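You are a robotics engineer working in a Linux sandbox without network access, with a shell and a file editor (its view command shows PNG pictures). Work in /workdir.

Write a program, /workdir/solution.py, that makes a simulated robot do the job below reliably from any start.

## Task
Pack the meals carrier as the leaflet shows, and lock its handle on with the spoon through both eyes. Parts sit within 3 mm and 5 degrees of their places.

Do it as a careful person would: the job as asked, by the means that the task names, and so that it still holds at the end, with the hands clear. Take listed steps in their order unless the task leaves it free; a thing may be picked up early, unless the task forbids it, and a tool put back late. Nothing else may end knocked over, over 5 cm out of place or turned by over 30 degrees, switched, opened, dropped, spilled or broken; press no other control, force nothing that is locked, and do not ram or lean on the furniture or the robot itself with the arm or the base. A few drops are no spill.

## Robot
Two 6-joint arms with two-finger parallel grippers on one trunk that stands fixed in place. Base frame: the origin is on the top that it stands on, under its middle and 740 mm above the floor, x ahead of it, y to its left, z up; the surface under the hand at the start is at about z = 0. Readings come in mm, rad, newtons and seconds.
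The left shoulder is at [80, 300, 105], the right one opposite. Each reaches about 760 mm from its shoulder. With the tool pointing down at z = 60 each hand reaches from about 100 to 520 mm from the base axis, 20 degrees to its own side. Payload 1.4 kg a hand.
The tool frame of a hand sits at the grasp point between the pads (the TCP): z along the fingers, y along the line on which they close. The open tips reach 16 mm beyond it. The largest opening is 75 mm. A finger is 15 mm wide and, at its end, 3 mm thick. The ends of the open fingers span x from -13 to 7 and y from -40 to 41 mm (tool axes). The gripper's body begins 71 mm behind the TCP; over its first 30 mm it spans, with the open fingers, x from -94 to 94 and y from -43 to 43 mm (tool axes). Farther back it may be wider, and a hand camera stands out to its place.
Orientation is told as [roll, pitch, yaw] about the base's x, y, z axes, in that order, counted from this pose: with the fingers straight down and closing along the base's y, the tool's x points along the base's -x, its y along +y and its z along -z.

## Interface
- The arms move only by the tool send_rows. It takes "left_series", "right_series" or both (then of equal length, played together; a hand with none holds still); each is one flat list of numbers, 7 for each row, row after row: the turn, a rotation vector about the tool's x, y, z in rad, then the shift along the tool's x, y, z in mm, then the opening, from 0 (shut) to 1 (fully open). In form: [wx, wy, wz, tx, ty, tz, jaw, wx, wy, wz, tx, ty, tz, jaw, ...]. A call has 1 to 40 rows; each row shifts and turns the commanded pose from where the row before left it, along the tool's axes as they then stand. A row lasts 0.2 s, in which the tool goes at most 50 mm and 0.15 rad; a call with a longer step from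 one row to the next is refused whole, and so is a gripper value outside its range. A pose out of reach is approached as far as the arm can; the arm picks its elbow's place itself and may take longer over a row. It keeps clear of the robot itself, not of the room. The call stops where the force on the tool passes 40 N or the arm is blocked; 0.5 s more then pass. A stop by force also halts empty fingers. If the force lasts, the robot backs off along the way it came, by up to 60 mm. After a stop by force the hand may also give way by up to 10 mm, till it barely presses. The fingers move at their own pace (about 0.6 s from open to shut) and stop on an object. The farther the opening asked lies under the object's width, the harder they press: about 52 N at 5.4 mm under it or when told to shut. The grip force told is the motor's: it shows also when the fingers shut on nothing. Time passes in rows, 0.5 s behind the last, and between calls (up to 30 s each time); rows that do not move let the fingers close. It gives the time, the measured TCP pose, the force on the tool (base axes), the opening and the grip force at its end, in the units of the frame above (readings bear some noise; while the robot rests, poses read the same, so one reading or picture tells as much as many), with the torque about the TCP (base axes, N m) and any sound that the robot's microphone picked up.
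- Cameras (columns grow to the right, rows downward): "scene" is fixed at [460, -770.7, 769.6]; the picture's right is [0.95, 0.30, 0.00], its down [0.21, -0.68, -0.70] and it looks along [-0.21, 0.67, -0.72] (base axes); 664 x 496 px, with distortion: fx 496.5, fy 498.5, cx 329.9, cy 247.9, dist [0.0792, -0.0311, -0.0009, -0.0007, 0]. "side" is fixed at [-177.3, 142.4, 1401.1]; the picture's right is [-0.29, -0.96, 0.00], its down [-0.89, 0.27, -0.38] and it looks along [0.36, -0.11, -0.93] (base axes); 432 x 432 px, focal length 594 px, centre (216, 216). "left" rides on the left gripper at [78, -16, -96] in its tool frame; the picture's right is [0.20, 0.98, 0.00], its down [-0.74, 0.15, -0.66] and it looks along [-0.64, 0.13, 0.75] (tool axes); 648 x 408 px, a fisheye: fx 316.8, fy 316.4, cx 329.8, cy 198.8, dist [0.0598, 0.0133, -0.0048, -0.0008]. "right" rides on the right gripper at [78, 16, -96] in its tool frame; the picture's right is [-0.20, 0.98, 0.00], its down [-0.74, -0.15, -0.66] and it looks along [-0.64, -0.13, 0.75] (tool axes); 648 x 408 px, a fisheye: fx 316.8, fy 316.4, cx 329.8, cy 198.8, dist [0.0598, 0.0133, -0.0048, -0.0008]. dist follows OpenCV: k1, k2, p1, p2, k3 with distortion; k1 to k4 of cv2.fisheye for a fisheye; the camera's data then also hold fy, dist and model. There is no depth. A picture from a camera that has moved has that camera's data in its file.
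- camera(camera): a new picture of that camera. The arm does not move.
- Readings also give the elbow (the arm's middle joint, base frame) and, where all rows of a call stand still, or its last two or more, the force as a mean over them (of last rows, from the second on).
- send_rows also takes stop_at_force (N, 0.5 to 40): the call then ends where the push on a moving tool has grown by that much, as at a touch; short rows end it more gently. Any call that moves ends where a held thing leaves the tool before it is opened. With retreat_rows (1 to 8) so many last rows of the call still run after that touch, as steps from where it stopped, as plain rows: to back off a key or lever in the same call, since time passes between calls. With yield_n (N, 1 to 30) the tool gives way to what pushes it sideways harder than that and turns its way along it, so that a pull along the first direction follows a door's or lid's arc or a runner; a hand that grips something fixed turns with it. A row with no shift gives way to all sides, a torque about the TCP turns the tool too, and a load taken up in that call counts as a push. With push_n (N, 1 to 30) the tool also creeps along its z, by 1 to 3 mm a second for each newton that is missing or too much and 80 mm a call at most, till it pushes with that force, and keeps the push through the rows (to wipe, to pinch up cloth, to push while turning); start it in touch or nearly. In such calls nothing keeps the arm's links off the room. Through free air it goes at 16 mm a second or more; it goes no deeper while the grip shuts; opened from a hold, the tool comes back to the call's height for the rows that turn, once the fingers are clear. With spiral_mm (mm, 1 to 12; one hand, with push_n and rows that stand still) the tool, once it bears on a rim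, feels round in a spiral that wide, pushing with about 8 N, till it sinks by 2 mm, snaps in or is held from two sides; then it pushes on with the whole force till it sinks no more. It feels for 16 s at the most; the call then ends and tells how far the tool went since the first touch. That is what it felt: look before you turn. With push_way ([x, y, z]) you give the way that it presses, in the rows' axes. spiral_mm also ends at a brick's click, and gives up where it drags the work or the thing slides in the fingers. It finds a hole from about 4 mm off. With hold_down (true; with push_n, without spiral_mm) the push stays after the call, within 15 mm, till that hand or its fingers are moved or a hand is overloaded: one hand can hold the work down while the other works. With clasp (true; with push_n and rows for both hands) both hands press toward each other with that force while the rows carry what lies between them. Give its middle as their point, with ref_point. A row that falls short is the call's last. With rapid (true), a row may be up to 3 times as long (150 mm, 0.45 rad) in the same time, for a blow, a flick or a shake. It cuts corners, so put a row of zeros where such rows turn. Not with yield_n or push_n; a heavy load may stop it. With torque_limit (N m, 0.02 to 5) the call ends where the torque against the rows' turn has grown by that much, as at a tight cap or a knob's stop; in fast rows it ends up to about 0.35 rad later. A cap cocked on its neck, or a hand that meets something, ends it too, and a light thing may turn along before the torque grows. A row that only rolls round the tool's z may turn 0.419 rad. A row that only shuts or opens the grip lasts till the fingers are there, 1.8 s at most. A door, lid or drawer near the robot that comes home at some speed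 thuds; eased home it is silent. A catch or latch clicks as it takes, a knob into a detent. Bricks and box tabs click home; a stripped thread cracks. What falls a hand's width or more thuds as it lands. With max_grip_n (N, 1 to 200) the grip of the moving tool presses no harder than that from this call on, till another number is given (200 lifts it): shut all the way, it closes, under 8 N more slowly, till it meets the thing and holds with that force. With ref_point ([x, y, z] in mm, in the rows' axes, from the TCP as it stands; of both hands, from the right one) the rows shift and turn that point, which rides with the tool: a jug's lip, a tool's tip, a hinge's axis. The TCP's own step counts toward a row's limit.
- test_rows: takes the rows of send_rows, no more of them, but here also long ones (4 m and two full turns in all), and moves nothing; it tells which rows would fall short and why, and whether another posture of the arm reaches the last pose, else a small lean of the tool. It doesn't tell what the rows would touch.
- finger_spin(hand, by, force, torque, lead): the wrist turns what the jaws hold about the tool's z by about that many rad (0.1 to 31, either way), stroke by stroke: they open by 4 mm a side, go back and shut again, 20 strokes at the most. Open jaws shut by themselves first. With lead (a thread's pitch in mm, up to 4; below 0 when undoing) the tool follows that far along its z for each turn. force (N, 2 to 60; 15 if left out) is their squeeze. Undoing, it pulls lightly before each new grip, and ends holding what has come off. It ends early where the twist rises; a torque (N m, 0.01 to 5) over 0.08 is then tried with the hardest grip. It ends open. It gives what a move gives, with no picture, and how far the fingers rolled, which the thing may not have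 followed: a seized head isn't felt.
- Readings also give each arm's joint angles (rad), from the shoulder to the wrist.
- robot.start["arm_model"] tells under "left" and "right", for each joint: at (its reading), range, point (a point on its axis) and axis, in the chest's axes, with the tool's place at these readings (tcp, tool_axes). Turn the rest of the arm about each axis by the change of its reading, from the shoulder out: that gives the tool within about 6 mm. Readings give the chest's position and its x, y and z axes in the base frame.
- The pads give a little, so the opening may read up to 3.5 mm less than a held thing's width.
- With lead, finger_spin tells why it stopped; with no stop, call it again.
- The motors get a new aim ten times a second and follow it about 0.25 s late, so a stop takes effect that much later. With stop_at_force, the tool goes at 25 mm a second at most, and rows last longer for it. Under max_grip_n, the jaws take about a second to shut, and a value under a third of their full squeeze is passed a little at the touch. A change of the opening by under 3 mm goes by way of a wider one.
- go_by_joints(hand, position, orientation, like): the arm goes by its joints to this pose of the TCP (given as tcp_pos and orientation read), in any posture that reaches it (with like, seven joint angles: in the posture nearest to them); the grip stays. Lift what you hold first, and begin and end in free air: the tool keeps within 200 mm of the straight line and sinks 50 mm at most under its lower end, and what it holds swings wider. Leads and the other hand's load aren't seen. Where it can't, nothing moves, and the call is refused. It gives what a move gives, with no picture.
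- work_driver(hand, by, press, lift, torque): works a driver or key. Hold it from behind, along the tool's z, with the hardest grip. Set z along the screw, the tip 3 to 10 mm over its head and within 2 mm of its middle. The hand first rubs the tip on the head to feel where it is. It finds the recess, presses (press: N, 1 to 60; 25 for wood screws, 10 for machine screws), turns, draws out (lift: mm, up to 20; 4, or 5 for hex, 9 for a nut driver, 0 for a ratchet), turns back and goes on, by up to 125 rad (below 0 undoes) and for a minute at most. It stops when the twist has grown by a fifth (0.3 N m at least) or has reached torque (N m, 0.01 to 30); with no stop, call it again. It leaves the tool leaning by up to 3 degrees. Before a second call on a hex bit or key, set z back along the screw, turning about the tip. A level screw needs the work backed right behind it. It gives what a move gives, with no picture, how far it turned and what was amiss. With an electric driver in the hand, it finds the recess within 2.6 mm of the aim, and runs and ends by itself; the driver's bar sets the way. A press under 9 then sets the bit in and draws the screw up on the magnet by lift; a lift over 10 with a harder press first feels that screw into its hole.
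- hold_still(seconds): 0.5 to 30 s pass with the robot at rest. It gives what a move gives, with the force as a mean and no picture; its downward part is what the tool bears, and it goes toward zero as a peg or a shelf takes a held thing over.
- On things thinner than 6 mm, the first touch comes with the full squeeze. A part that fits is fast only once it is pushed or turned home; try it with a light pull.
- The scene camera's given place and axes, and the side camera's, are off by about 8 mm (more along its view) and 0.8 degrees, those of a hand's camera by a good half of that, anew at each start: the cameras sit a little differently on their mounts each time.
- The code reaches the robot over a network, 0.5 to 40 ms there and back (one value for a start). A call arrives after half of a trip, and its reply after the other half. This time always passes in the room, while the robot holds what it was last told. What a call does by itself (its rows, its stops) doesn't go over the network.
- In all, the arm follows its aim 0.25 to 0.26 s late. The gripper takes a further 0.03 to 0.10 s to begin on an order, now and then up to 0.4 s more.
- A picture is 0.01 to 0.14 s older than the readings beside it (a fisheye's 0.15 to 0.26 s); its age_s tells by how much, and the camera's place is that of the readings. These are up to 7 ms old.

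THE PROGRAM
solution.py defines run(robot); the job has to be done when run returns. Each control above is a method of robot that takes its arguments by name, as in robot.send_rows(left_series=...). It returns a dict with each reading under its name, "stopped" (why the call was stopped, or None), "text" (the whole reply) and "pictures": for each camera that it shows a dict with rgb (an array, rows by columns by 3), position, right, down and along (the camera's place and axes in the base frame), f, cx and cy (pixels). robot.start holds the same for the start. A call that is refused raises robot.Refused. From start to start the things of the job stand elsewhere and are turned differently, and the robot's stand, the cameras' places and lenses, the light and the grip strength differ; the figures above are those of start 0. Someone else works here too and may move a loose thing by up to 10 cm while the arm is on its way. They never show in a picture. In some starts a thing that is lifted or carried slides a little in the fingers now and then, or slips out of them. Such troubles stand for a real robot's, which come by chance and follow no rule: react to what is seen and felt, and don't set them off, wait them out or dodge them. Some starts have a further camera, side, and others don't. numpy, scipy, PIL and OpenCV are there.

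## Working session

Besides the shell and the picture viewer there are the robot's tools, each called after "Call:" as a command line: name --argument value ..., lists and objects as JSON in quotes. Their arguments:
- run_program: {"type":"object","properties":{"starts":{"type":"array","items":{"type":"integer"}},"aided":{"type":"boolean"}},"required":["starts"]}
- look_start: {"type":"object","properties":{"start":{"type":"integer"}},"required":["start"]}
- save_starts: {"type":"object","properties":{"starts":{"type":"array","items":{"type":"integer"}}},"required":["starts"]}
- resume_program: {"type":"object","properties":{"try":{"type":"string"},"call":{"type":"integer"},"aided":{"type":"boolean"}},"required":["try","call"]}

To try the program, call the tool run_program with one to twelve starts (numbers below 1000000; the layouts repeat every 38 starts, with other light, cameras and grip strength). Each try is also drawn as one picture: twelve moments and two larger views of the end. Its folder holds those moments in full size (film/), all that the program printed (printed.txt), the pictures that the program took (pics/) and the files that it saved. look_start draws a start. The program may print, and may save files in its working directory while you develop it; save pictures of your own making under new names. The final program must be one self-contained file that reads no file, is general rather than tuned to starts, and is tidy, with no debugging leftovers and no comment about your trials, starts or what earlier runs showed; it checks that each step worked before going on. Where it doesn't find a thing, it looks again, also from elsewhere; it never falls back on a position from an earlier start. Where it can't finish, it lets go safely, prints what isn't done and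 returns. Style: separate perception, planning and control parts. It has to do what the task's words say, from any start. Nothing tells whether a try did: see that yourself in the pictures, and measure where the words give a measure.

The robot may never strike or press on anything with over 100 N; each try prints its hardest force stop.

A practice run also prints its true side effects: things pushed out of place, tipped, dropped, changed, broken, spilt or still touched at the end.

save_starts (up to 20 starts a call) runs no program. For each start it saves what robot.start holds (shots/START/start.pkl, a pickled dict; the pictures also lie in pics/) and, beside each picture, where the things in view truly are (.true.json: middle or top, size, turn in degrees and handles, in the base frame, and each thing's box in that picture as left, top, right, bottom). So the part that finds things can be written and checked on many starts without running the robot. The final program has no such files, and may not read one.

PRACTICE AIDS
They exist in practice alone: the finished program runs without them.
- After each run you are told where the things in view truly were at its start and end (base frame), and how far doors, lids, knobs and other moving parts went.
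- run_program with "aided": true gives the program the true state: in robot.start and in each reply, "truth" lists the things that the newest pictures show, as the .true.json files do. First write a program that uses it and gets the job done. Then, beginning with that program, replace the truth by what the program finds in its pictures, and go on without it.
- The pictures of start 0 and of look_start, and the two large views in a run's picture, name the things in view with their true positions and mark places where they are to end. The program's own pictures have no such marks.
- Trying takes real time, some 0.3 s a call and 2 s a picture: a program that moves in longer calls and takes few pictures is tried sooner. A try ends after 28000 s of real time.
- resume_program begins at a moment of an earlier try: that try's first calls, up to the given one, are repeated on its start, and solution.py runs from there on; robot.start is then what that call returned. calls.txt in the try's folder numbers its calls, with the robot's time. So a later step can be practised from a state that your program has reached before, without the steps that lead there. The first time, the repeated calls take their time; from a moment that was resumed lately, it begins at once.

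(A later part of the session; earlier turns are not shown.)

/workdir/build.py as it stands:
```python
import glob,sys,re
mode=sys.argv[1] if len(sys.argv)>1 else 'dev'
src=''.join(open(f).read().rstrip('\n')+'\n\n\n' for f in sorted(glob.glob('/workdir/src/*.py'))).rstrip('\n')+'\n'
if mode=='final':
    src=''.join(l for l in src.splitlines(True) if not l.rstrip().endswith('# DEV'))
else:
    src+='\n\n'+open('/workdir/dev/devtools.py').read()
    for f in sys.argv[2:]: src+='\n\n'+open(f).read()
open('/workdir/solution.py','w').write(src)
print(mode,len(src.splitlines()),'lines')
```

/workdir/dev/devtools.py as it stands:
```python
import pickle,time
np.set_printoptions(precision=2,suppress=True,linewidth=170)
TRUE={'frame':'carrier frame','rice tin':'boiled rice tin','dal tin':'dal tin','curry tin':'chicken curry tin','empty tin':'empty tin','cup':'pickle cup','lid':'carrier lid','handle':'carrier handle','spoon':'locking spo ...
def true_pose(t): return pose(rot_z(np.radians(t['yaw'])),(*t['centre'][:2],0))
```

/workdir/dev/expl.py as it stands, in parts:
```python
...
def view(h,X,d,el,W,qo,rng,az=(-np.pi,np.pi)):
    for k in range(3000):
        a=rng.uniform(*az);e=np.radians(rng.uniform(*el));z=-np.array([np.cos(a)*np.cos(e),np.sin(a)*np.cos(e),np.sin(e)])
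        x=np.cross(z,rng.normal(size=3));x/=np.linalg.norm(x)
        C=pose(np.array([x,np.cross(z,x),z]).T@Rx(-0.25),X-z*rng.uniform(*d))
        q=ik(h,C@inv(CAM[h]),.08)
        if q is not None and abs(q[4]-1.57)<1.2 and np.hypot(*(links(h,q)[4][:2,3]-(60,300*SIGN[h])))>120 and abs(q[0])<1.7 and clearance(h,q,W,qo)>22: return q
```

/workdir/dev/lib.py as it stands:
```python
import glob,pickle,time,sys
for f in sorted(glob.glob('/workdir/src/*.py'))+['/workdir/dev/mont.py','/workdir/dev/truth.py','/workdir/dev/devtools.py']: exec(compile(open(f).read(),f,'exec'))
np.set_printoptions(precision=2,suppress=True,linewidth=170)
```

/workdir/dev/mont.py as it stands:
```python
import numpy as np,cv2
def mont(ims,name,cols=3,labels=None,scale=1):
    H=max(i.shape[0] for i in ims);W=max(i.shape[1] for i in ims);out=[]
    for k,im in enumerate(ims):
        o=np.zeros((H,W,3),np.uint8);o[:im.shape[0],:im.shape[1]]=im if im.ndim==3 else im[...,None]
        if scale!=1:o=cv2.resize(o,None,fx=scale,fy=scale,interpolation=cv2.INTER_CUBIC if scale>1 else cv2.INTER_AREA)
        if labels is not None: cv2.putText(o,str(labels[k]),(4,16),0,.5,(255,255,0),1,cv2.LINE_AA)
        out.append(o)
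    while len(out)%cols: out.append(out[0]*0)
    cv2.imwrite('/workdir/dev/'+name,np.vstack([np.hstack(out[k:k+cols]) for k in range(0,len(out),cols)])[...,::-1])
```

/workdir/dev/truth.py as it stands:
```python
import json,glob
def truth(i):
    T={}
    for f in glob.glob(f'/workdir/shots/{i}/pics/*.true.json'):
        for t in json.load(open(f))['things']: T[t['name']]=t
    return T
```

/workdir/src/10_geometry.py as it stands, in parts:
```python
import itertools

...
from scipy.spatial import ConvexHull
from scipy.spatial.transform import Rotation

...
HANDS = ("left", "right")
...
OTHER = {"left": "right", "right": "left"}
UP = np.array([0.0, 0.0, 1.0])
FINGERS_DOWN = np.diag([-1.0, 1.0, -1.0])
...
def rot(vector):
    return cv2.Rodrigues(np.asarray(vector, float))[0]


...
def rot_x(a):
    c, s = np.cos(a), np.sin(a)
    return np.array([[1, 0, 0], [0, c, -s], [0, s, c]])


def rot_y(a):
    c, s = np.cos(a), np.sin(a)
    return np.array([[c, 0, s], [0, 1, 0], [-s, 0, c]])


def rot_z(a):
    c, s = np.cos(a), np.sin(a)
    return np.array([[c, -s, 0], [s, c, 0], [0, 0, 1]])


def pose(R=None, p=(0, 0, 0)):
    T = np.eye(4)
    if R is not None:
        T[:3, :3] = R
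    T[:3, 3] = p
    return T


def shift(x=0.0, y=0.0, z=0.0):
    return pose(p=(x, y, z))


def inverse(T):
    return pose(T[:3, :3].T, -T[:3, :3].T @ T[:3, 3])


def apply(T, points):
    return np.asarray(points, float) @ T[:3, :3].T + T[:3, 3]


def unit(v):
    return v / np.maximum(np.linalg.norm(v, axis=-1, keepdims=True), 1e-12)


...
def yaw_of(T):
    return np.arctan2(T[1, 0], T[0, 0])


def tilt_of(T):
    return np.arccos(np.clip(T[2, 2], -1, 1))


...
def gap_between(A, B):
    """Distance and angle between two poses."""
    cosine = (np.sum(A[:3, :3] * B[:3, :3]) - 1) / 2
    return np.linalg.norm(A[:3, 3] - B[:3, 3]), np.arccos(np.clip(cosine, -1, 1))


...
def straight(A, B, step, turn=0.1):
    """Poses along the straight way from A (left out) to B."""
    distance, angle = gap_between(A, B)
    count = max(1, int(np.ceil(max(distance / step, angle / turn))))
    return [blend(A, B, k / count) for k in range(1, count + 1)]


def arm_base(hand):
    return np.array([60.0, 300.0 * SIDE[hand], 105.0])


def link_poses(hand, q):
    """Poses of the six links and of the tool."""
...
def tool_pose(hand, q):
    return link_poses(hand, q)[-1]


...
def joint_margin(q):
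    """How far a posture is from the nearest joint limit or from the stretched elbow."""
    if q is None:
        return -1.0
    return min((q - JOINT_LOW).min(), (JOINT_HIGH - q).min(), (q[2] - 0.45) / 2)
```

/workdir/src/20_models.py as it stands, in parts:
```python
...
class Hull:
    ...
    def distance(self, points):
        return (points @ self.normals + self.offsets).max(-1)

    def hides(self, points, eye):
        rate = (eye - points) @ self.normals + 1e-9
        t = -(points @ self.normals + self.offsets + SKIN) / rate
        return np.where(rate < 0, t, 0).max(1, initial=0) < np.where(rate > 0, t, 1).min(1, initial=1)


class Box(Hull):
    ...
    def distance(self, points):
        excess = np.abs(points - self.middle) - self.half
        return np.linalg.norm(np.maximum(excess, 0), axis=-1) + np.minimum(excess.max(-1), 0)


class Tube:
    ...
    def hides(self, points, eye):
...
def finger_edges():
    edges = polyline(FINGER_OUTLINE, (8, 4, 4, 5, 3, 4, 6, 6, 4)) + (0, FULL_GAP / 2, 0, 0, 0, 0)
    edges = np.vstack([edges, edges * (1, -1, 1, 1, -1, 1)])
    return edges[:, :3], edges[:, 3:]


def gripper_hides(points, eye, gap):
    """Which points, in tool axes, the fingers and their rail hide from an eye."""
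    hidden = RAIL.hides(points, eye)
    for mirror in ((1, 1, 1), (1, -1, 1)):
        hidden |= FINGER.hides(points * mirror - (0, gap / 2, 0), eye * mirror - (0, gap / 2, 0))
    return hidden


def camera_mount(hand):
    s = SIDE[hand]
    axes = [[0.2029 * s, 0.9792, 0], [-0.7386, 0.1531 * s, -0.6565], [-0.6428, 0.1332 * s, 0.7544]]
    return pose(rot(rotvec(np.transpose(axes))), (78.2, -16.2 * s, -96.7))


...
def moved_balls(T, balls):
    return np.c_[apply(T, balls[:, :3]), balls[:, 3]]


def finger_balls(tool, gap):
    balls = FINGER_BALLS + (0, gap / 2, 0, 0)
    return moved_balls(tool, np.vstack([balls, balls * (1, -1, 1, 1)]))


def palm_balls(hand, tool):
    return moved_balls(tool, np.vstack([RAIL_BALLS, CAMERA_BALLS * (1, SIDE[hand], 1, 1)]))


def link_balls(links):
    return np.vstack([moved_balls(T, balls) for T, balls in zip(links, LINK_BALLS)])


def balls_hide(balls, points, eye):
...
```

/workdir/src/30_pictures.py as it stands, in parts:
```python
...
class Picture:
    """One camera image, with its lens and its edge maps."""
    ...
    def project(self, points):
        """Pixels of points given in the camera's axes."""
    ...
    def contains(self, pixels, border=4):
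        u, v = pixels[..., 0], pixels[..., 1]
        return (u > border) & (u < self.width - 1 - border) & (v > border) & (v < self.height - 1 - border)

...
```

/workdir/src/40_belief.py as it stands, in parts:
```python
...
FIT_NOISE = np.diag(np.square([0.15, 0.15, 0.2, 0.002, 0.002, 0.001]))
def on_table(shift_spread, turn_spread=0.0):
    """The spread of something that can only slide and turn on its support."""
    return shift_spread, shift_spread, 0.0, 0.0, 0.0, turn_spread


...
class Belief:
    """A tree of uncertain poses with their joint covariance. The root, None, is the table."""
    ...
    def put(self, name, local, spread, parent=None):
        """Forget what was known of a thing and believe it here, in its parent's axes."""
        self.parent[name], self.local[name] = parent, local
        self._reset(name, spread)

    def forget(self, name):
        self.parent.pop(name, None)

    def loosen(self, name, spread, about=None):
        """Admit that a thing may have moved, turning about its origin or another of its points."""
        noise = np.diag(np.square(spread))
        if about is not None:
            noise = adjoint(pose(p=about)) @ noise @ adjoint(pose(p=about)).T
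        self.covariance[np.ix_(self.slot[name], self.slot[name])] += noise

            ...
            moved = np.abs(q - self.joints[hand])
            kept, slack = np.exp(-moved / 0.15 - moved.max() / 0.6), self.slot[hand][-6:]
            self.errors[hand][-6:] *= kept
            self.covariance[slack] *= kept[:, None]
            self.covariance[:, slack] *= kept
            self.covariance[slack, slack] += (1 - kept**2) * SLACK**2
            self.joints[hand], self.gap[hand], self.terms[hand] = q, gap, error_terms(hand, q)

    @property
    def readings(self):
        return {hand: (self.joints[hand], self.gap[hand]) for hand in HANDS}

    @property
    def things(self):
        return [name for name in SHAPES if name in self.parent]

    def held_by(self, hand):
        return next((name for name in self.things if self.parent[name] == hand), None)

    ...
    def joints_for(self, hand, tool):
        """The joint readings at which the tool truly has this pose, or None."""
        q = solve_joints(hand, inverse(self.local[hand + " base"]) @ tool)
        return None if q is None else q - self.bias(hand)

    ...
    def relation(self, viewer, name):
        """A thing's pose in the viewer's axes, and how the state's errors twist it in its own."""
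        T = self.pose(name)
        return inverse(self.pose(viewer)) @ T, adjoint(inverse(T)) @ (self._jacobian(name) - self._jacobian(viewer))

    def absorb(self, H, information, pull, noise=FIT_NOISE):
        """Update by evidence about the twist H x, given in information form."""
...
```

View /workdir/dev/a.png

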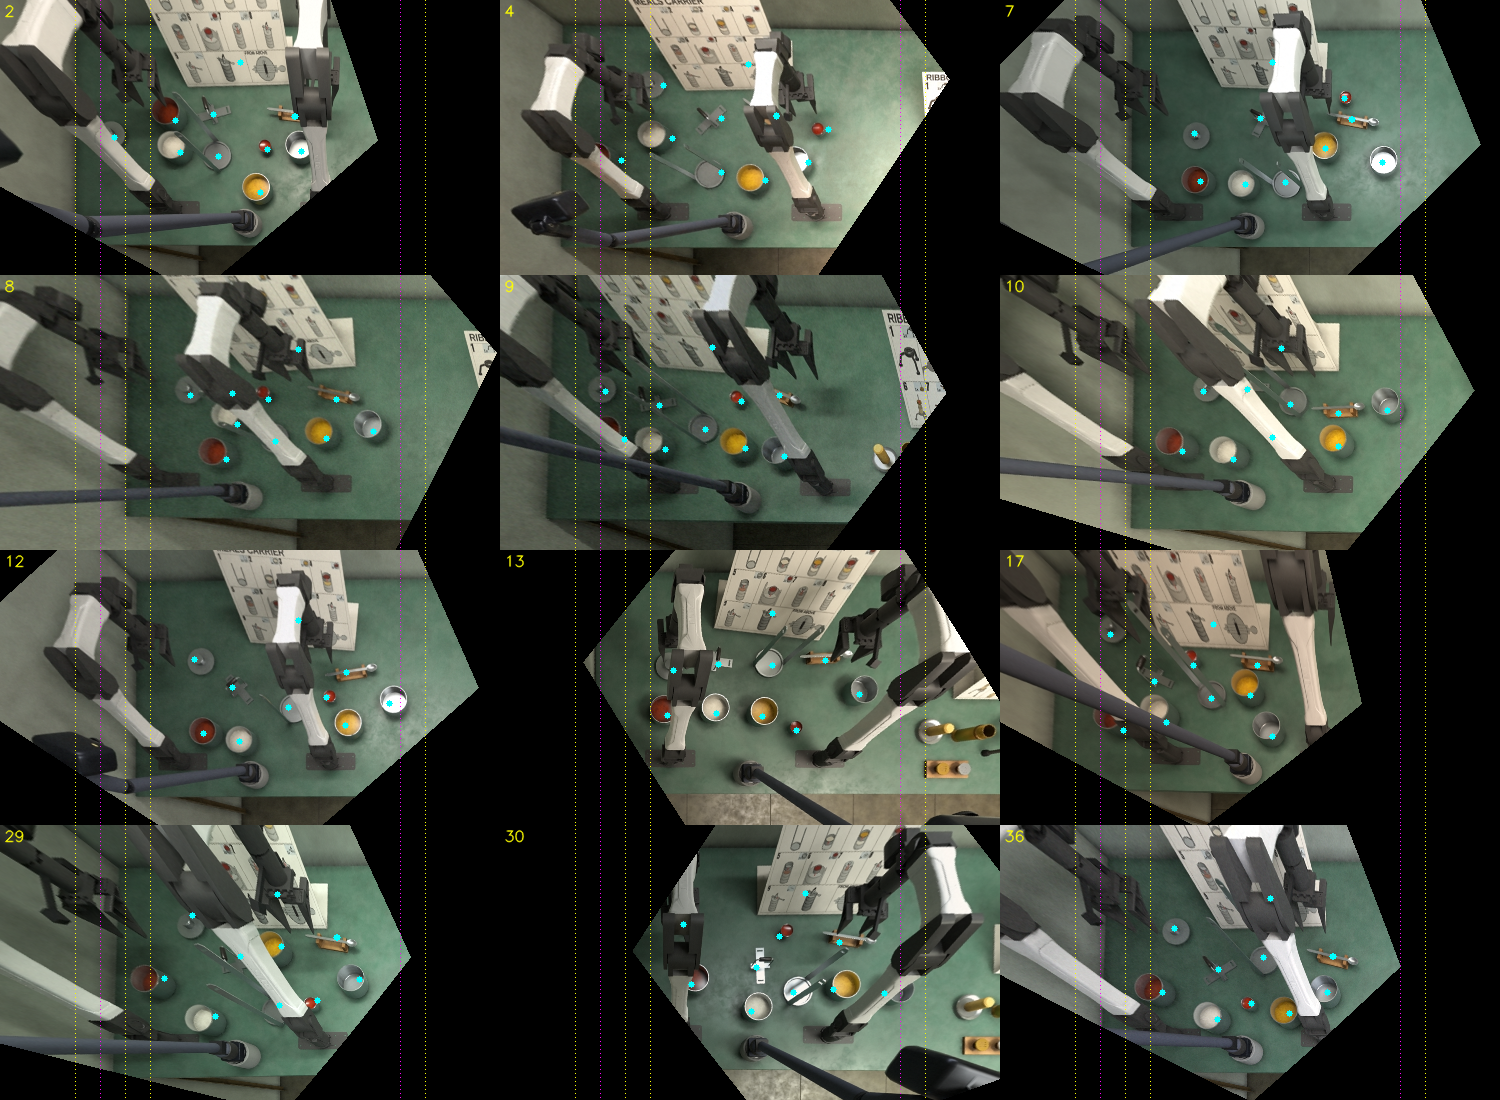

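```bash
cd /workdir/dev && export OMP_NUM_THREADS=1 OPENBLAS_NUM_THREADS=1
cat > survey_opt.py <<'E'
from lib import *
from scipy.ndimage import uniform_filter
HOME=np.array([0,-0.3,1.3,1.3,np.pi/2,0])
xs=np.arange(40,700,20.);ys=np.arange(-260,740,20.);G=np.stack([*np.meshgrid(xs,ys,indexing='ij'),np.full((len(xs),len(ys)),25.)],-1);X=G.reshape(-1,3)
Wt=((G[...,0]>110)&(G[...,0]<620)&(G[...,1]>-160)&(G[...,1]<670))*np.where(G[...,1]<0,.5,1)*np.where(G[...,0]>500,.5,1)*np.where(G[...,1]>520,.6,1)
h='left'
def ok(q):
    if joint_margin(q)<.1 or abs(q[4]-1.57)>1.15: return False
    L=link_poses(h,q);H=np.vstack([palm_balls(h,L[-1]),finger_balls(L[-1],75)]);A=link_balls(L);B=np.vstack([H,A[8:]])
    if (B[:,2]-B[:,3]).min()<265 or (B[:,1]+B[:,3]).max()>405 or (B[:,1]-B[:,3]).min()<-60 or (B[:,0]+B[:,3]).max()>520: return False
    if (np.hypot(B[:,0],B[:,1])-B[:,3]).min()<90 or q[1]>.25: return False
    return (np.linalg.norm(H[:,None,:3]-A[:12,:3],axis=2)-H[:,3:]-A[:12,3]).min()>35
def qual(q):
    L=link_poses(h,q);C=L[-1]@camera_mount(h);eye=C[:3,3];u=P.project(apply(inverse(C),X))
    v=P.contains(u,14)&~gripper_hides(apply(inverse(L[-1]),X),camera_mount(h)[:3,3],75)&~balls_hide(link_balls(L),X,eye)
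    d=np.linalg.norm(X-eye,axis=1);s=((eye[2]-25)/d*400/d).reshape(G.shape[:2])
    return np.clip((uniform_filter(v.reshape(G.shape[:2]).astype(float),6)-.6)/.4,0,1)**2*s
P=Picture(pickle.load(open('../shots/0/start.pkl','rb'))['pictures']['left'])
rng=np.random.default_rng(1);Q=[]
while len(Q)<2500:
    q=rng.uniform([-.3,-1,.6,.6,.4,-2],[1.2,.3,2,1.45,2.75,2])
    if ok(q): Q.append(q)
S=np.array([qual(q) for q in Q]);f=lambda t:(Wt*-1/(.5+t)).sum((-1,-2))/Wt.sum()
N=5;sel=list(range(N))
for it in range(6*N):
    k=it%N;sel[k]=int(np.argmax(f(S[sel].sum(0)-S[sel[k]]+S)))
qs=[Q[k] for k in sel];ss=[S[k] for k in sel]
for it in range(4000):
    k=it%N;q=(qs[k]+rng.normal(size=6)*.07).round(2)
    if ok(q):
        s=qual(q)
        if f(sum(ss)-ss[k]+s)>f(sum(ss)): qs[k],ss[k]=q,s
o=np.argsort([q[5] for q in qs])
for k in o: print(qs[k].round(2).tolist(),(tool_pose(h,qs[k])@camera_mount(h))[:3,2:].T.ravel())
print((sum(ss)[::-2,::-2]*10).astype(int))
E
python survey_opt.py
```

```text
[1.04, -0.43, 1.69, 1.42, 2.09, -1.95] [  0.01  -0.38  -0.92 273.1  210.17 423.2 ]
[0.27, -0.2, 1.42, 1.43, 1.3, 1.32] [  0.55   0.29  -0.78 231.02 110.98 401.87]
[-0.21, -0.27, 1.51, 1.39, 0.67, 1.46] [  0.46  -0.09  -0.89 257.66 208.1  479.04]
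[0.06, -0.63, 1.34, 1.41, 1.89, 1.51] [  0.44   0.83  -0.35 189.69 197.13 457.42]
[-0.22, -0.57, 1.52, 1.42, 1.44, 1.94] [  0.21   0.51  -0.84 255.42 224.55 467.46]
[[ 3  4  5  6  7  9  7  7  6  3  3  3  0  0  0  2  8  8  8  7  4  6  6  3  3]
 [ 2  2  3  4  7 10  8  8  7  5  4  4  2  2  3  5  9  9  9  5  5  7  6  3  3]
 [ 2  2  3  3  7 11 10  8 10 12 10 10 10  9  9  9 10 10  9  7  8  8  5  3  3]
 [ 2  3  3  3  7 11 12 10 10 16 14 11 11 11 12 11 11 12 11 10  9  9  5  3  3]
 [ 3  3  3  5  8  9 11 11 10 15 18 15 12 13 13 13 15 17 12 11 10  9  5  4  3]
 [ 1  2  5  7  9  9 10 10  8 13 18 19 16 14 17 19 21 17 12 11 10 10  6  4  3]
 [ 0  3  7  8  9 10 11 12 10  8 14 17 22 24 23 23 23 15 13 12 11 10  6  4  4]
 [ 3  4  8  9 10 10 11 12 13 10 10 14 19 22 21 19 18 15 14  9  7  6  3  3  4]
 [ 3  4  8  9 10 11 12 14 16 17 15 17 16 22 24 23 16 15 14  7  6  5  1  0  0]
 [ 3  4  9  9 10 11 12 15 15 16 15 17 13 17 21 26 17 16 14  6  6  5  1  0  0]
 [ 4  4  9 10 11 11  8 10 15 15 12 16 15 18 19 26 20 16 15  6  6  5  1  0  0]
 [ 4  4  9 10 10  8  6  8 14 12 11 16 18 19 20 23 17 16 15  7  6  5  1  0  0]
 [ 0  1  8 11  8  6  6  7 12 14 11 13 18 19 23 16 16 15 14  8  6  5  1  0  0]
 [ 0  0  4  9  9 10 10  8  9  8  3  7 15 23 22 11 16 15 14 10  6  5  2  0  0]
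 [ 0  0  4  8  9  8  4  1  2  1  0  0  5 14  8  8 12 10  9  7  5  5  3  0  0]
 [ 0  0  4  6  6  3  0  0  0  0  0  0  2 10  3  1  0  0  0  0  0  0  1  0  0]
 [ 0  0  4  6  5  2  0  0  0  0  0  0  0  8  3  1  0  0  0  0  0  0  1  0  0]]
```

```bash
cd /workdir && sed -i 's/^import itertools/import copy\nimport itertools\nfrom collections import namedtuple/' src/10_geometry.py && python - <<'E'
s=open('src/40_belief.py').read()
s=s.replace('''    @property
    def readings(self):''','''    def imagine(self, **joints):
        """A copy to plan with, in which the named arms have other postures."""
        other = copy.copy(self)
        other.parent, other.local, other.gap = dict(self.parent), dict(self.local), dict(self.gap)
        other.joints = {**self.joints, **joints}
        return other

    @property
    def readings(self):''')
open('src/40_belief.py','w').write(s)
E
cat > src/42_sight.py <<'E'
# =============================================================================
# Perception: what a hand camera's picture adds to the belief
# =============================================================================

View = namedtuple("View", "hand picture readings")
GOOD_SUPPORT = 0.5
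RNG = np.random.default_rng(0)


def in_view(belief, hand, picture, points, but=None):
    """Which points, given in a hand camera's axes, its picture shows; the thing named hides none."""
    camera = belief.pose(hand + " camera")
    world, eye = apply(camera, points), camera[:3, 3]
    shown = picture.contains(picture.project(points)) & (points[:, 2] > 10) & ~MAST.hides(world, eye)
    for arm in HANDS:
        links = belief.links(arm, belief.joints[arm])
        to_tool = inverse(links[-1])
        shown &= ~gripper_hides(apply(to_tool, world), apply(to_tool, eye), belief.gap[arm])
        shown &= ~balls_hide(link_balls(links), world, eye)
        if arm != hand:
            shown &= ~balls_hide(palm_balls(arm, links[-1]), world, eye)
    for name in belief.things:
        if name != but:
            to_thing = inverse(belief.pose(name))
            shown[shown] = ~SHAPES[name].hides(apply(to_thing, world[shown]), apply(to_thing, eye))
    return shown


def visible_edges(belief, hand, picture, name, seen_pose):
    shape = SHAPES[name]
    shown = in_view(belief, hand, picture, apply(seen_pose, shape.points), name)
    shown &= ~shape.hides(shape.points, inverse(seen_pose)[:3, 3])
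    return shape.points[shown], shape.tangents[shown]


def match(belief, view, name):
    """Fit a thing to a picture within the belief's spread."""
    expected, H = belief.relation(view.hand + " camera", name)
    fit = Fit(view.picture, expected, H @ belief.covariance @ H.T + FIT_NOISE,
              lambda seen_pose: visible_edges(belief, view.hand, view.picture, name, seen_pose), RNG)
    return fit, H


def admit_disturbance(belief, name):
    """Allow for a slide in the fingers, or a nudge of something that stands."""
    if belief.parent[name] in HANDS:
        belief.loosen(name, (3, 3, 3, 0.08, 0.08, 0.05), about=inverse(belief.local[name])[:3, 3])
    else:
        belief.loosen(name, on_table(7, 0.12 if SHAPES[name].symmetry else 0))


def observe(belief, view, name):
    """Update the belief by a thing's edges: True if seen, False if missing, None if out of view."""
    fit, H = match(belief, view, name)
    if len(fit.points) < 24:
        return None
    if fit.support < 0.88:
        doubt = copy.deepcopy(belief)
        admit_disturbance(doubt, name)
        wider, _ = match(doubt, view, name)
        if wider.support > max(fit.support + 0.1, GOOD_SUPPORT):
            admit_disturbance(belief, name)
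            fit = wider
    DEV.fit(belief, view, name, fit)  # DEV
    if fit.support < GOOD_SUPPORT:
        return False
    belief.absorb(H, fit.information, fit.pull)
    return True


def observe_fingers(belief, view):
    """The wide open fingers show how the camera sits on its hand."""
    expected, H = belief.relation(view.hand + " camera", view.hand)
    noise = np.diag(np.square([0.4, 0.2, 0.4, 0.002, 0.002, 0.002]))
    fit = Fit(view.picture, expected, H @ belief.covariance @ H.T + noise, lambda _: finger_edges(), RNG)
    if fit.support > 0.7:
        belief.absorb(H, fit.information, fit.pull, noise)
E
cat > src/50_planner.py <<'E'
# =============================================================================
# Planning: free space and paths
# =============================================================================

HOME = np.array([0, -0.3, 1.3, 1.3, np.pi / 2, 0])
TRAVEL_MARGIN = 18.0
LEAST_JOINT_MARGIN = 0.05


class Setback(Exception):
    """A step did not work out."""


def ball_gaps(these, those):
    """For each of these balls, the gap to the nearest of those."""
    return (cdist(these[:, :3], those[:, :3]) - those[:, 3]).min(1) - these[:, 3]


class Space:
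    """The room that one arm, with what it holds, has to move in."""

    def __init__(self, belief, hand):
        self.belief, self.hand, self.load = belief, hand, belief.held_by(hand)
        self.obstacles = {name: (SHAPES[name], inverse(belief.pose(name)))
                          for name in belief.things if name != self.load}
        self.obstacles["mast"] = (MAST, pose())
        self.others = np.vstack(self.balls(belief.joints[OTHER[hand]], OTHER[hand]))
        # Walls and other people's work may lie anywhere beyond the parts and the arms' own lanes.
        ys = [belief.pose(name)[1, 3] for name in belief.things if name != "leaflet"]
        ys += [belief.pose(hand)[1, 3], -320, 320]
        self.lane = min(ys) - 115, max(ys) + 115

    def balls(self, q, hand):
        links = self.belief.links(hand, q)
        return finger_balls(links[-1], self.belief.gap[hand]), palm_balls(hand, links[-1]), link_balls(links)

    def keep_off(self, postures):
        """Also stay clear of the other arm in these postures, and of its load."""
        other, load = OTHER[self.hand], self.belief.held_by(OTHER[self.hand])
        for q in postures:
            self.others = np.vstack([self.others, *self.balls(q, other), self._load_balls(q, other, load)])

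    def _load_balls(self, q, hand, load):
        if load is None:
            return np.zeros((0, 4))
        points = SHAPES[load].points[::2]
        balls = np.c_[points, np.full(len(points), 3.0)]
        return moved_balls(self.belief.links(hand, q)[-1] @ self.belief.local[load], np.vstack([balls, (0, 0, 3, 3)]))

    def clearance(self, q, touching=None):
        """The least gap in a posture. At close work the load is left out, and the fingers may touch what is named."""
        fingers, palm, links = self.balls(q, self.hand)
        load = self._load_balls(q, self.hand, self.load if touching is None else None)
        hand = np.vstack([fingers, palm, load])
        balls = np.vstack([hand, links[4:]])
        x, y, z, radius = balls.T
        gaps = [(z - radius).min() + 12, (y - radius).min() - self.lane[0], self.lane[1] - (y + radius).max(),
                740 - (x + radius).max(), ball_gaps(balls, self.others).min() - 15,
                ball_gaps(hand, links[:12]).min() - 5]
        for name, (shape, to_shape) in self.obstacles.items():
            local = moved_balls(to_shape, balls[len(fingers):] if name in (touching or ()) else balls)
            local = local[np.hypot(local[:, 0], local[:, 1]) - local[:, 3] < shape.radius + 45]
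            if len(local):
                gaps.append((shape.distance(local[:, :3]) - local[:, 3]).min() - (10 if name == "mast" else 0))
        return min(gaps)

    def levelled(self, q):
        """The nearest posture in which the load is upright."""
        if self.load is None:
            return q
        hold = self.belief.local[self.load]
        T = self.belief.links(self.hand, q)[-1] @ hold
        upright = rot(unit(np.cross(T[:3, 2], UP)) * tilt_of(T)) @ T[:3, :3]
        return self.belief.joints_for(self.hand, pose(upright, T[:3, 3]) @ inverse(hold))

    def _stretch(self, a, b, free):
        postures = []
        for t in np.linspace(0, 1, int(np.max(np.abs(b - a) / (0.04, 0.04, 0.05, 0.08, 0.08, 0.1))) + 2)[1:]:
            postures.append(self.levelled(a + t * (b - a)))
            if not free(postures[-1]):
                return None
        return postures

    def path(self, goal):
        """Closely spaced postures from the present one to the goal, by two random trees if need be."""
        start = self.belief.joints[self.hand]
        ends = [(q, self.clearance(q), joint_margin(q)) for q in (start, goal)]

        def free(q):
            if joint_margin(q) < min(0.03, ends[0][2] - 0.005):
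                return False
            margin = min(gap - 1.5 + 40 * np.abs(q - end).max() for end, gap, _ in ends)
            return self.clearance(q) > min(margin, TRAVEL_MARGIN)

        trees = ([[start]], [[goal]])
        corners = [start, goal] if self._stretch(start, goal, free) else None
        for count in range(600):
            if corners:
                return self._shortened(corners, free)
            via = self._via(start, goal, min(1.0, 0.15 + count / 80))
            if free(via):
                reached = []
                for tree in trees:
                    nearest = min(tree, key=lambda branch: np.abs(branch[-1] - via) @ (3, 3, 3, 1, 1, 1))
                    for branch in (tree[0],) if nearest is tree[0] else (tree[0], nearest):
                        if self._stretch(branch[-1], via, free):
                            tree.append(branch + [via])
                            reached.append(branch)
                            break
                if len(reached) == 2:
                    corners = reached[0] + [via] + reached[1][::-1]
        raise Setback(f"no free path for the {self.hand} arm")

    def _via(self, start, goal, spread):
        """A random posture between two others, mostly higher than they are."""
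        q = start + RNG.uniform(0.5 - spread / 2, 0.5 + spread / 2) * (goal - start)
        q = q + spread * RNG.normal(size=6) * (0.35, 0.3, 0.3, 0.2, 0.2, 0.7)
        if self.load is None:
            q[1:5] += RNG.uniform(0, spread) * (HOME - q)[1:5]
            return q
        q = self.belief.joints_for(self.hand, shift(z=RNG.uniform(0, 150 * spread)) @ self.belief.links(self.hand, q)[-1])
        return None if q is None else self.levelled(q)

    def _shortened(self, corners, free):
        postures, k = [], 0
        while k < len(corners) - 1:
            for far in range(len(corners) - 1, k, -1):
                stretch = self._stretch(corners[k], corners[far], free if far > k + 1 else lambda q: q is not None)
                if stretch:
                    break
            else:
                raise Setback(f"no free path for the {self.hand} arm")
            postures, k = postures + stretch, far
        return postures[:-1] + [corners[-1]]

    def way_cost(self, tools, touching, worst=np.inf):
        """How awkward it is to go straight through these tool poses; infinite if it can't be done."""
        tools = tools[:1] + [T for a, b in zip(tools, tools[1:]) for T in straight(a, b, 22)]
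        postures = []
        for tool in tools:
            postures.append(self.belief.joints_for(self.hand, tool))
            if joint_margin(postures[-1]) < LEAST_JOINT_MARGIN:
                return np.inf
        cost = 2 * max(0, 1 - min(map(joint_margin, postures)) / 0.2) + 0.2 * postures[-1][5] ** 2
        tight = 0.0
        for q in postures[::-1]:
            gap = self.clearance(q, touching)
            tight = max(tight, 4 * max(0, 1 - gap / 22) ** 2)
            if gap < 3 or cost + tight >= worst:
                return np.inf
        return cost + tight

    def best_way(self, ways, grip, touching):
        """Of several ways for a part, each a list of its poses, the least awkward one and its cost."""
        best, least = None, np.inf
        for extra, way in ways:
            cost = extra + self.way_cost([T @ grip for T in way], touching, least - extra)
            if cost < least:
                best, least = way, cost
        return best, least


def viewpoint(space, picture, name, point, elevation=(0.35, 1.2), unlike=()):
    """A free posture from which a hand's camera sees a thing well around a point, and from a new side."""
    belief, hand = space.belief, space.hand
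    best, most, tried = None, 0.0, 0
    for _ in range(8000):
        back = rot_z(RNG.uniform(0, 2 * np.pi)) @ rot_y(-RNG.uniform(*elevation))
        eye = point + back[:, 0] * RNG.uniform(150, 300)
        axes = back @ rot_y(-np.pi / 2) @ rot_z(RNG.uniform(0, 2 * np.pi))
        camera = pose(axes @ rot_y(RNG.uniform(-0.6, 0.6)) @ rot_x(-RNG.uniform(0.1, 0.35)), eye)
        q = belief.joints_for(hand, camera @ inverse(belief.local[hand + " camera"]))
        if joint_margin(q) < 0.1 or abs(q[4] - np.pi / 2) > 1.1 or space.clearance(q) < TRAVEL_MARGIN + 4:
            continue
        thing = belief.pose(name)
        points, _ = visible_edges(belief.imagine(**{hand: q}), hand, picture, name, inverse(camera) @ thing)
        merit = np.sum(np.linalg.norm(apply(thing, points) - point, axis=1) < 80) / np.linalg.norm(eye - point)
        for other in unlike:
            merit *= 0.3 + np.linalg.norm(np.cross(unit(other - point), back[:, 0]))
        merit /= 1 + 0.15 * np.abs(q - belief.joints[hand]).max()
        if merit > most:
            best, most = q, merit
        tried += 1
        if tried == 50:
            break
    if best is None:
        raise Setback(f"the {hand} camera can't get a view of the {name}")
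    return best
E
cat > src/52_grasps.py <<'E'
# =============================================================================
# Planning: how each part is gripped, and its way into the frame
# =============================================================================

# grip: the tool's pose in the part's axes; width: of what the pads hold; opening: while they come down on it.
Grasp = namedtuple("Grasp", "grip width opening cost")
Transfer = namedtuple("Transfer", "hand grasp pick cost")
PAD_MIDDLE = np.array([-3.0, 0.0, 6.0])
CARRY_HEIGHT = 78.0
SEAT_HEIGHT = {"rice tin": 4.0, "dal tin": 45.5, "curry tin": 87.0, "empty tin": 128.5, "cup": 132.5,
               "lid": 171.0, "handle": 195.0, "spoon": (EYE_BOTTOM + EYE_TOP - SPOON_BOTTOM - SPOON_TOP) / 2}
SPOON_SEAT = 20.0  # how far the spoon's middle stays from the carrier's axis


def grip_pose(x, y, tip_height, heading, lean):
    """A tool pose with upright pads, leaning forward along its heading."""
    R = rot_z(heading) @ rot_y(-lean) @ FINGERS_DOWN
    place = np.array([x, y, 0.0]) - R @ PAD_MIDDLE
    place[2] = tip_height + 16 * np.cos(lean) + 7 * abs(np.sin(lean))
    return pose(R, place)


def grasps(name):
    """Tins are pinched at the rim, the frame at an upright, the lid at its knob, the spoon at its bowl."""
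    leans = np.radians([4, 12, 20, 28, 36, 44, 52])
    if name in TINS:
        rim = (TIN_RADIUS + TIN_BORE) / 2
        spots, width, opening = [(0, rim, 28, 0), (0, -rim, 28, 0)], 3.0, 30.0
    elif name == "frame":
        strap, leans = (STRAP_INSIDE + STRAP_OUTSIDE) / 2, np.radians(np.arange(-50, 81, 10))
        spots, width, opening = [(strap, 0, 186, np.pi / 2), (strap, 0, 186, -np.pi / 2)], 3.0, 34.0
    else:
        spots, width, opening = {"cup": ([(0, 0, 11, 0)], 47.6, 70.0), "lid": ([(0, 0, 10, 0)], 36.0, 60.0),
                                 "handle": ([(0, 0, 38, np.pi / 2)], 16.0, 44.0),
                                 "spoon": ([(SPOON_BOWL, 0, 14, np.pi)], 29.0, 52.0)}[name]
    return [Grasp(grip_pose(*spot, lean), width, opening, (0.5 if name == "frame" else 4) * (lean - 0.33) ** 2)
            for spot in spots for lean in leans]


def turns(name):
    """The turns about its axis that leave a part as it is."""
    return [pose(rot_z(a)) for a in np.arange(0, 2 * np.pi - 0.01, SHAPES[name].symmetry or np.radians(10))]


def table_ways(name, place):
    """Ways straight down to a place on the table."""
    heights = ((0, CARRY_HEIGHT), (0.7, 48)) if name == "frame" else ((0, CARRY_HEIGHT),)
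    return [(extra, [shift(z=height) @ place @ turn, place @ turn]) for turn in turns(name) for extra, height in heights]


def seat_ways(name, frame, grip):
    """Ways to a part's seat: the spoon along the eyes, tins from the side between the uprights, the rest from above."""
    seat = SEAT_HEIGHT[name]
    if name == "spoon":
        start = STRAP_OUTSIDE + 30 - SPOON_TIP
        return [(0, [frame @ turn @ shift(x, 0, seat) for x in (start, SPOON_SEAT)]) for turn in turns("frame")]
    ways = []
    for turn in turns(name):
        stops = [(0, 0, STRAP_TOP + 16), (0, 0, seat)]
        if name in TINS:
            height = max(seat + 26, CARRY_HEIGHT)
            stops = [(0, 100 * np.sign((turn @ grip)[1, 3]), height), (0, 0, height), (0, 0, seat)]
        ways.append((0, [frame @ shift(*stop) @ turn for stop in stops]))
    return ways


def plan_transfer(belief, name, ways_to_goal):
    """The hand, grasp and pick-up pose that best serve both ends of a part's journey; None if there are none."""
    best = None
    for hand in HANDS:
        scene = belief.imagine(**{OTHER[hand]: HOME})
        space = Space(scene, hand)
        for grasp in sorted(grasps(name), key=lambda grasp: grasp.cost):
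            if best and grasp.cost >= best.cost:
                break
            scene.gap[hand] = grasp.opening
            pick, cost = space.best_way(table_ways(name, belief.pose(name)), grasp.grip, [name])
            if pick and not (best and cost + grasp.cost >= best.cost):
                carrying = scene.imagine()
                carrying.parent[name], carrying.local[name] = hand, inverse(grasp.grip)
                carrying.gap[hand] = grasp.width + 10
                cost += grasp.cost + Space(carrying, hand).best_way(ways_to_goal(grasp.grip), grasp.grip, [])[1]
                if cost < (best.cost if best else np.inf):
                    best = Transfer(hand, grasp, pick, cost)
    return best
E
sed -i 's/^from scipy.spatial.transform import Rotation/from scipy.spatial.distance import cdist\nfrom scipy.spatial.transform import Rotation/' src/10_geometry.py
cat >> dev/devtools.py <<'E'
def true_belief(T):
    b=Belief({h:(HOME,75.) for h in HANDS})
    for n,k in TRUE.items():
        if k in T: b.put(n,true_pose(T[k]),on_table(1))
    return b
E
cd dev && export OMP_NUM_THREADS=1 OPENBLAS_NUM_THREADS=1 && cat > t.py <<'E'
from lib import *
HAND={'rice tin':'left','dal tin':'right','curry tin':'left','empty tin':'right','cup':'right','lid':'left','handle':'left','spoon':'right'}
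def costs(x,y,yaw):
    b=true_belief({});F=pose(rot_z(np.radians(yaw)),(x,y,0));b.put('frame',F,on_table(1));out=[]
    for n in PACKING_ORDER:
        h=HAND[n];best=(np.inf,0)
        for g in sorted(grasps(n),key=lambda g:g.cost):
            if g.cost>best[0]: break
            c=b.imagine();c.parent[n]=h;c.local[n]=inverse(g.grip);c.gap[h]=g.width+10
            best=min(best,(g.cost+Space(c,h).best_way(seat_ways(n,F,g.grip),g.grip,[])[1],180-np.degrees(tilt_of(g.grip))))
        out.append(best);b.put(n,shift(z=SEAT_HEIGHT[n]),on_table(0),'frame')
    return out
for x,y in eval(sys.argv[1]):
  for yaw in range(-90,90,20):
    t=time.time();print(x,y,yaw,' '.join('%.1f/%d'%(a,round(b)) for a,b in costs(x,y,yaw)),'%.1fs'%(time.time()-t))
E
python t.py "[(250,0)]" > o1 & python t.py "[(360,0)]" > o2; wait; cat o1 o2
```

```text
250 0 -90 1.3/36 0.8/28 0.4/20 0.1/20 3.1/28 0.4/36 inf/0 inf/0 1.3s
250 0 -70 1.0/44 0.7/12 0.2/12 0.1/28 3.6/36 0.4/36 inf/0 inf/0 1.2s
250 0 -50 0.3/12 0.9/12 0.3/12 0.2/28 3.2/36 0.4/36 inf/0 inf/0 1.2s
250 0 -30 0.3/12 1.4/44 0.4/20 0.5/28 3.2/36 0.4/36 inf/0 inf/0 1.4s
250 0 -10 0.8/44 1.1/28 0.5/20 0.2/28 3.2/36 0.5/36 1.5/44 inf/0 1.3s
250 0 10 2.0/20 0.8/20 1.1/28 0.1/28 3.6/36 0.4/36 0.8/36 inf/0 1.4s
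250 0 30 1.7/52 0.3/12 1.1/44 0.0/20 3.0/28 0.4/36 0.4/36 inf/0 1.2s
250 0 50 1.2/12 0.3/12 1.2/28 0.0/20 2.9/28 0.4/36 0.5/36 inf/0 1.2s
250 0 70 1.2/36 0.3/12 0.6/20 0.0/20 2.9/28 0.5/36 0.9/44 inf/0 1.1s
360 0 -90 0.8/44 0.7/12 0.5/20 0.1/28 4.3/36 0.7/36 1.5/52 inf/0 1.1s
360 0 -70 0.8/44 0.9/44 0.4/20 0.2/28 3.2/36 0.4/36 inf/0 inf/0 1.2s
360 0 -50 0.9/12 1.2/44 0.3/20 0.4/36 3.2/36 0.4/36 inf/0 inf/0 1.2s
360 0 -30 0.9/44 0.9/44 0.4/20 0.2/28 3.2/36 0.4/36 inf/0 inf/0 1.2s
360 0 -10 0.8/44 0.8/44 0.4/20 0.1/28 4.2/36 0.4/36 inf/0 inf/0 1.1s
360 0 10 0.8/44 0.8/44 0.8/44 0.1/28 3.2/36 0.4/36 0.9/44 inf/0 1.2s
360 0 30 1.3/44 0.7/20 0.9/44 0.1/28 3.2/36 0.4/36 0.8/44 inf/0 1.1s
360 0 50 1.4/52 0.3/12 1.0/44 0.1/28 3.2/36 0.4/36 0.8/44 1.1/28 1.2s
360 0 70 1.2/44 0.4/12 0.8/44 0.1/28 3.2/36 0.4/36 0.8/44 inf/0 1.1s
```

```bash
cd /workdir/dev && export OMP_NUM_THREADS=1 OPENBLAS_NUM_THREADS=1 && cat > t.py <<'E'
from lib import *
def cost(x,y,yaw,n,h):
    b=true_belief({});F=pose(rot_z(np.radians(yaw)),(x,y,0));b.put('frame',F,on_table(1))
    for m in PACKING_ORDER[:PACKING_ORDER.index(n)]: b.put(m,shift(z=SEAT_HEIGHT[m]),on_table(0),'frame')
    best=np.inf
    for g in sorted(grasps(n),key=lambda g:g.cost):
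        if g.cost>best: break
        c=b.imagine();c.parent[n]=h;c.local[n]=inverse(g.grip);c.gap[h]=g.width+10
        best=min(best,g.cost+Space(c,h).best_way(seat_ways(n,F,g.grip),g.grip,[])[1])
    return best
for n,h in(('spoon','right'),('handle','left')):
  print(n,h,'cols y=200..-200; chars yaw 0..170')
  for x in range(480,160,-40):
    print(x,' | '.join(''.join((lambda c:'.' if c>4.9 else str(int(c*2)))(cost(x,y,yaw,n,h)) for yaw in range(0,180,10)) for y in range(200,-201,-67)))
E
python t.py
```

```text
spoon right cols y=200..-200; chars yaw 0..170
480 ..7222224......... | .21100112......... | .20000004......... | 50000003.......... | 200000............ | 22001.............
440 ..84111125........ | .8.0000015........ | ..0000003......... | .5010003.......... | .22201............ | ...1..............
400 ....110112........ | ...2000003........ | ...000002......... | ..221013.......... | ....1............. | ..................
360 ....5000015....... | ....000002........ | ...111002......... | .....22........... | ....8............. | ..................
320 .....000002....... | ....200001........ | ....3.203......... | .................. | .................. | ..................
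280 .....400001....... | .....10001........ | .......23......... | .................. | .................. | ..................
240 ......00000....... | ......32014....... | .................. | .................. | .................. | ..................
200 .......00003...... | ........313....... | .................. | .................. | .................. | ..................
handle left cols y=200..-200; chars yaw 0..170
480 ...2211111122..... | ..5221111122...... | ..522222224....... | ...432235......... | .................. | ..................
440 ...2111001112..... | ..2111111112...... | .4221111122....... | ..32222224........ | ...5434........... | ..................
400 ..52110000112..... | .52110001112...... | .2111111112....... | 5221111222........ | .5322223.......... | ..................
360 ..52110001124..... | .42110001113...... | 42110001112....... | 2111111112........ | 422222224......... | ..4334............
320 ..5211000112...... | .3110000112....... | 31100001124....... | 2111011123.......4 | 221111223........3 | 5322234...........
280 ...21111113....... | .3111001125....... | 2110000113.......6 | 1110001125.......2 | 111111123.......42 | 2222223..........4
240 ...421123......... | .311111247........ | 211000112........4 | 110001113.......42 | 11111112........21 | 2222223.........42
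200 ...528............ | .2347............. | 11100113.........2 | 10000114........21 | 11001134.......421 | 1111223........522
```

```bash
cd /workdir && python - <<'E'
s=open('src/52_grasps.py').read()
s=s.replace("STRAP_OUTSIDE + 30 - SPOON_TIP","STRAP_OUTSIDE + 20 - SPOON_TIP")
s=s[:s.index('def plan_transfer')]+'''def delivery_cost(belief, hand, name, grasp, ways):
    scene = belief.imagine(**{OTHER[hand]: HOME})
    scene.parent[name], scene.local[name], scene.gap[hand] = hand, inverse(grasp.grip), grasp.width + 8
    return Space(scene, hand).best_way(ways, grasp.grip, ["empty tin"] if name == "cup" else [])[1]


def plan_transfer(belief, name, place=None):
    """The hand, grasp and pick-up that best bring a part to a place on the table, or else to its seat."""
    best, least = None, np.inf
    for hand, grasp in itertools.product(HANDS, sorted(grasps(name), key=lambda grasp: grasp.cost)):
        if grasp.cost >= least:
            continue
        scene = belief.imagine(**{OTHER[hand]: HOME})
        scene.gap[hand] = grasp.opening
        pick, cost = Space(scene, hand).best_way(table_ways(name, belief.pose(name)), grasp.grip, [name])
        if cost + grasp.cost < least:
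            ways = seat_ways(name, belief.pose("frame"), grasp.grip) if place is None else table_ways(name, place)
            cost += grasp.cost + delivery_cost(belief, hand, name, grasp, ways)
            if cost < least:
                best, least = Transfer(hand, grasp, pick, cost), cost
    return best


def free_places(belief, name, xs, ys):
    """Places on the table where a part has room, with the gap to its nearest neighbour."""
    places = np.array(list(itertools.product(xs, ys, [0.0])))
    gaps = [np.linalg.norm((places - base)[:, :2], axis=1) - 70 for base in (0, *map(arm_base, HANDS))]
    for other in belief.things:
        if other != name:
            to_other = inverse(belief.pose(other))
            gaps += [SHAPES[other].distance(apply(to_other, places + height * UP)) for height in (3, 25)]
    return [(place, gap) for place, gap in zip(places, np.min(gaps, axis=0) - SHAPES[name].radius) if gap > 14]


def closing_cost(belief, frame):
    """How awkward it is to fit the handle and the spoon on a frame that stands like this."""
    scene, total = belief.imagine(), 0.0
    scene.parent["frame"], scene.local["frame"] = None, frame
    for name in PACKING_ORDER:
        scene.forget(name)
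    for name, hand in (("spoon", "right"), ("handle", "left")):
        least = np.inf
        for grasp in sorted(grasps(name), key=lambda grasp: grasp.cost):
            if grasp.cost < least and total < np.inf:
                ways = seat_ways(name, frame, grasp.grip)
                least = min(least, grasp.cost + delivery_cost(scene, hand, name, grasp, ways))
        total += least
    return total


def packing_costs(belief, frame):
    """How awkward each step is with the frame standing like this."""
    scene, costs = belief.imagine(), []
    scene.parent["frame"], scene.local["frame"] = None, frame
    for name in PACKING_ORDER:
        transfer = plan_transfer(scene, name)
        costs.append(transfer.cost if transfer else 10.0)
        scene.parent[name], scene.local[name] = "frame", shift(z=SEAT_HEIGHT[name])
    return np.array(costs)


def plan_frame_site(belief):
    """Where the frame should stand, and how turned, so that the hands can do every step."""
    sites = []
    for place, gap in free_places(belief, "frame", range(180, 481, 15), range(-200, 301, 15)):
        reach = place - arm_base("right")
        frames = [pose(rot_z(np.arctan2(reach[1], reach[0]) + turn), place) for turn in (-0.1, 0.1, 0.28)]
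        cost, frame = min(((closing_cost(belief, frame), frame) for frame in frames), key=lambda site: site[0])
        if cost < np.inf:
            sites.append((cost + 2 * max(0, 1 - gap / 60), frame))
    sites.sort(key=lambda site: site[0])
    best, least = None, np.inf
    for _ in range(5):
        if sites:
            rank, frame = sites[0]
            sites = [site for site in sites if gap_between(site[1], frame)[0] > 35]
            transfer = plan_transfer(belief, "frame", frame)
            if transfer:
                costs = np.r_[transfer.cost, packing_costs(belief, frame)]
                DEV.site(rank, frame, transfer, costs)  # DEV
                if rank + np.linalg.norm(costs) < least:
                    best, least = frame, rank + np.linalg.norm(costs)
    return best
'''
open('src/52_grasps.py','w').write(s)
E
cd dev && export OMP_NUM_THREADS=1 OPENBLAS_NUM_THREADS=1 && cat > sites.py <<'E'
from lib import *
class DEV:
    L=[]
    def site(rank,F,t,c): DEV.L.append((rank+np.linalg.norm(c),'(%d,%d,%d) rank %.1f %s lean %d lift %d %s'%(*F[:2,3],np.degrees(yaw_of(F)),rank,t.hand[0],round(180-np.degrees(tilt_of(t.grasp.grip))),t.pick[0][2,3],c.round(1))))
import lib;lib.DEV=DEV
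for i in eval(sys.argv[1]):
    b=true_belief(truth(i));DEV.L=[];t=time.time();plan_frame_site(b)
    print(i,min(DEV.L)[1] if DEV.L else None,len(DEV.L),'%.0fs'%(time.time()-t),flush=True)
E
python sites.py "range(19)" > o1 & python sites.py "range(19,38)" > o2; wait; cat o1 o2
```

```text
0 (405,-5,46) rank 0.9 l lean 60 lift 78 [ 0.5  1.   0.8  1.4  0.1  3.5  0.8  0.8 10. ] 5 30s
1 None 0 1s
2 (285,100,76) rank 1.2 l lean 60 lift 78 [ 0.5  1.7  1.   0.9  0.1  2.4  0.4 10.   0.8] 5 33s
3 (405,-65,39) rank 1.8 l lean 50 lift 78 [ 0.2  0.9  0.4  1.   0.1  2.8  1.1  1.4 10. ] 5 26s
4 None 0 7s
5 None 0 7s
6 (270,115,79) rank 1.1 l lean 40 lift 78 [ 0.1  2.   0.6  0.9  0.1  4.3  0.4  1.1 10. ] 5 29s
7 None 0 5s
8 (270,205,61) rank 1.6 l lean 40 lift 78 [ 0.1  0.6  1.3  1.4  1.4  2.3  0.5  0.8 10. ] 5 28s
9 None 0 6s
10 (315,85,50) rank 1.1 l lean 60 lift 78 [ 0.3  0.9  1.   1.4  0.3  2.3  0.4  0.9 10. ] 5 26s
11 (270,55,75) rank 3.9 l lean 40 lift 78 [ 0.1  1.2  0.6  0.6  0.1  2.9  0.4  0.9 10. ] 3 17s
12 (405,-80,38) rank 1.9 l lean 50 lift 78 [ 0.3  0.9  0.4  0.8  0.1  3.1  1.7  1.3 10. ] 5 31s
13 (420,-65,38) rank 1.7 l lean 60 lift 78 [ 0.3  1.   0.3  1.2  0.1  3.2  1.7  1.3 10. ] 5 27s
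14 (405,-80,38) rank 2.7 l lean 50 lift 78 [ 0.3  0.9  0.4  1.4  0.1  3.2  1.7  1.3 10. ] 5 26s
15 None 0 5s
16 (405,220,62) rank 1.1 l lean 40 lift 78 [0.1 1.5 1.  1.  0.2 2.3 0.4 0.4 1.2] 5 31s
17 (300,175,57) rank 0.5 l lean 40 lift 78 [0.1 1.5 0.9 1.3 0.4 2.5 0.4 0.5 0.4] 5 31s
18 (390,205,62) rank 0.9 l lean 40 lift 78 [ 0.1  2.1  1.   1.1 10.   2.3  0.4  2.3 10. ] 5 30s
19 (240,190,64) rank 2.2 l lean 50 lift 78 [0.6 1.  0.9 1.6 1.3 2.5 0.4 1.3 0.4] 4 23s
20 (330,25,56) rank 3.1 l lean 50 lift 78 [ 0.3  0.9  0.3  1.   0.1 10.   0.4  0.5  1.9] 1 6s
21 None 0 5s
22 None 0 11s
23 (420,145,67) rank 1.0 l lean 40 lift 78 [ 0.1  1.3  1.4  1.1  2.2  2.4  0.4  3.9 10. ] 5 30s
24 None 0 4s
25 (405,-20,44) rank 2.1 l lean 50 lift 78 [ 0.2  0.9  0.8  1.1  0.1 10.   0.8  1.1  1.5] 5 25s
26 (405,-5,46) rank 2.3 l lean 50 lift 78 [0.2 0.9 0.6 1.3 0.1 3.9 0.8 1.1 0.5] 5 27s
27 (300,55,71) rank 2.3 l lean 40 lift 78 [0.2 1.  0.4 0.9 0.1 3.1 0.4 1.6 1.5] 5 29s
28 (360,175,63) rank 2.1 l lean 40 lift 78 [ 0.1  1.9  1.4  1.4  3.7  2.3  0.4  0.9 10. ] 5 27s
29 (285,190,59) rank 1.4 l lean 40 lift 78 [ 0.1  1.   1.1  2.3  1.4  3.3  0.4  0.8 10. ] 5 28s
30 (405,115,55) rank 0.5 l lean 60 lift 78 [ 0.4  1.4  1.3  1.1  2.3  2.5  0.4  2.  10. ] 5 29s
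31 None 0 11s
32 None 0 7s
33 (390,130,58) rank 1.5 l lean 40 lift 78 [ 0.1  1.5  1.4  1.1  2.2  2.3  0.4  3.1 10. ] 5 31s
34 (435,55,49) rank 2.2 l lean 50 lift 78 [ 0.3  1.1  0.9  1.   0.4  2.4  0.5  0.8 10. ] 5 27s
35 (345,220,67) rank 1.7 l lean 40 lift 78 [ 0.1  2.5  1.4  1.3 10.   2.3  0.4  0.5 10. ] 4 22s
36 (390,-50,42) rank 1.9 l lean 50 lift 78 [ 0.3  0.9  0.4  1.2  0.2  2.3  0.8  1.8 10. ] 5 30s
37 (330,100,61) rank 1.0 l lean 40 lift 78 [0.1 1.8 0.9 1.  0.4 2.5 0.4 2.  0.8] 5 33s
```

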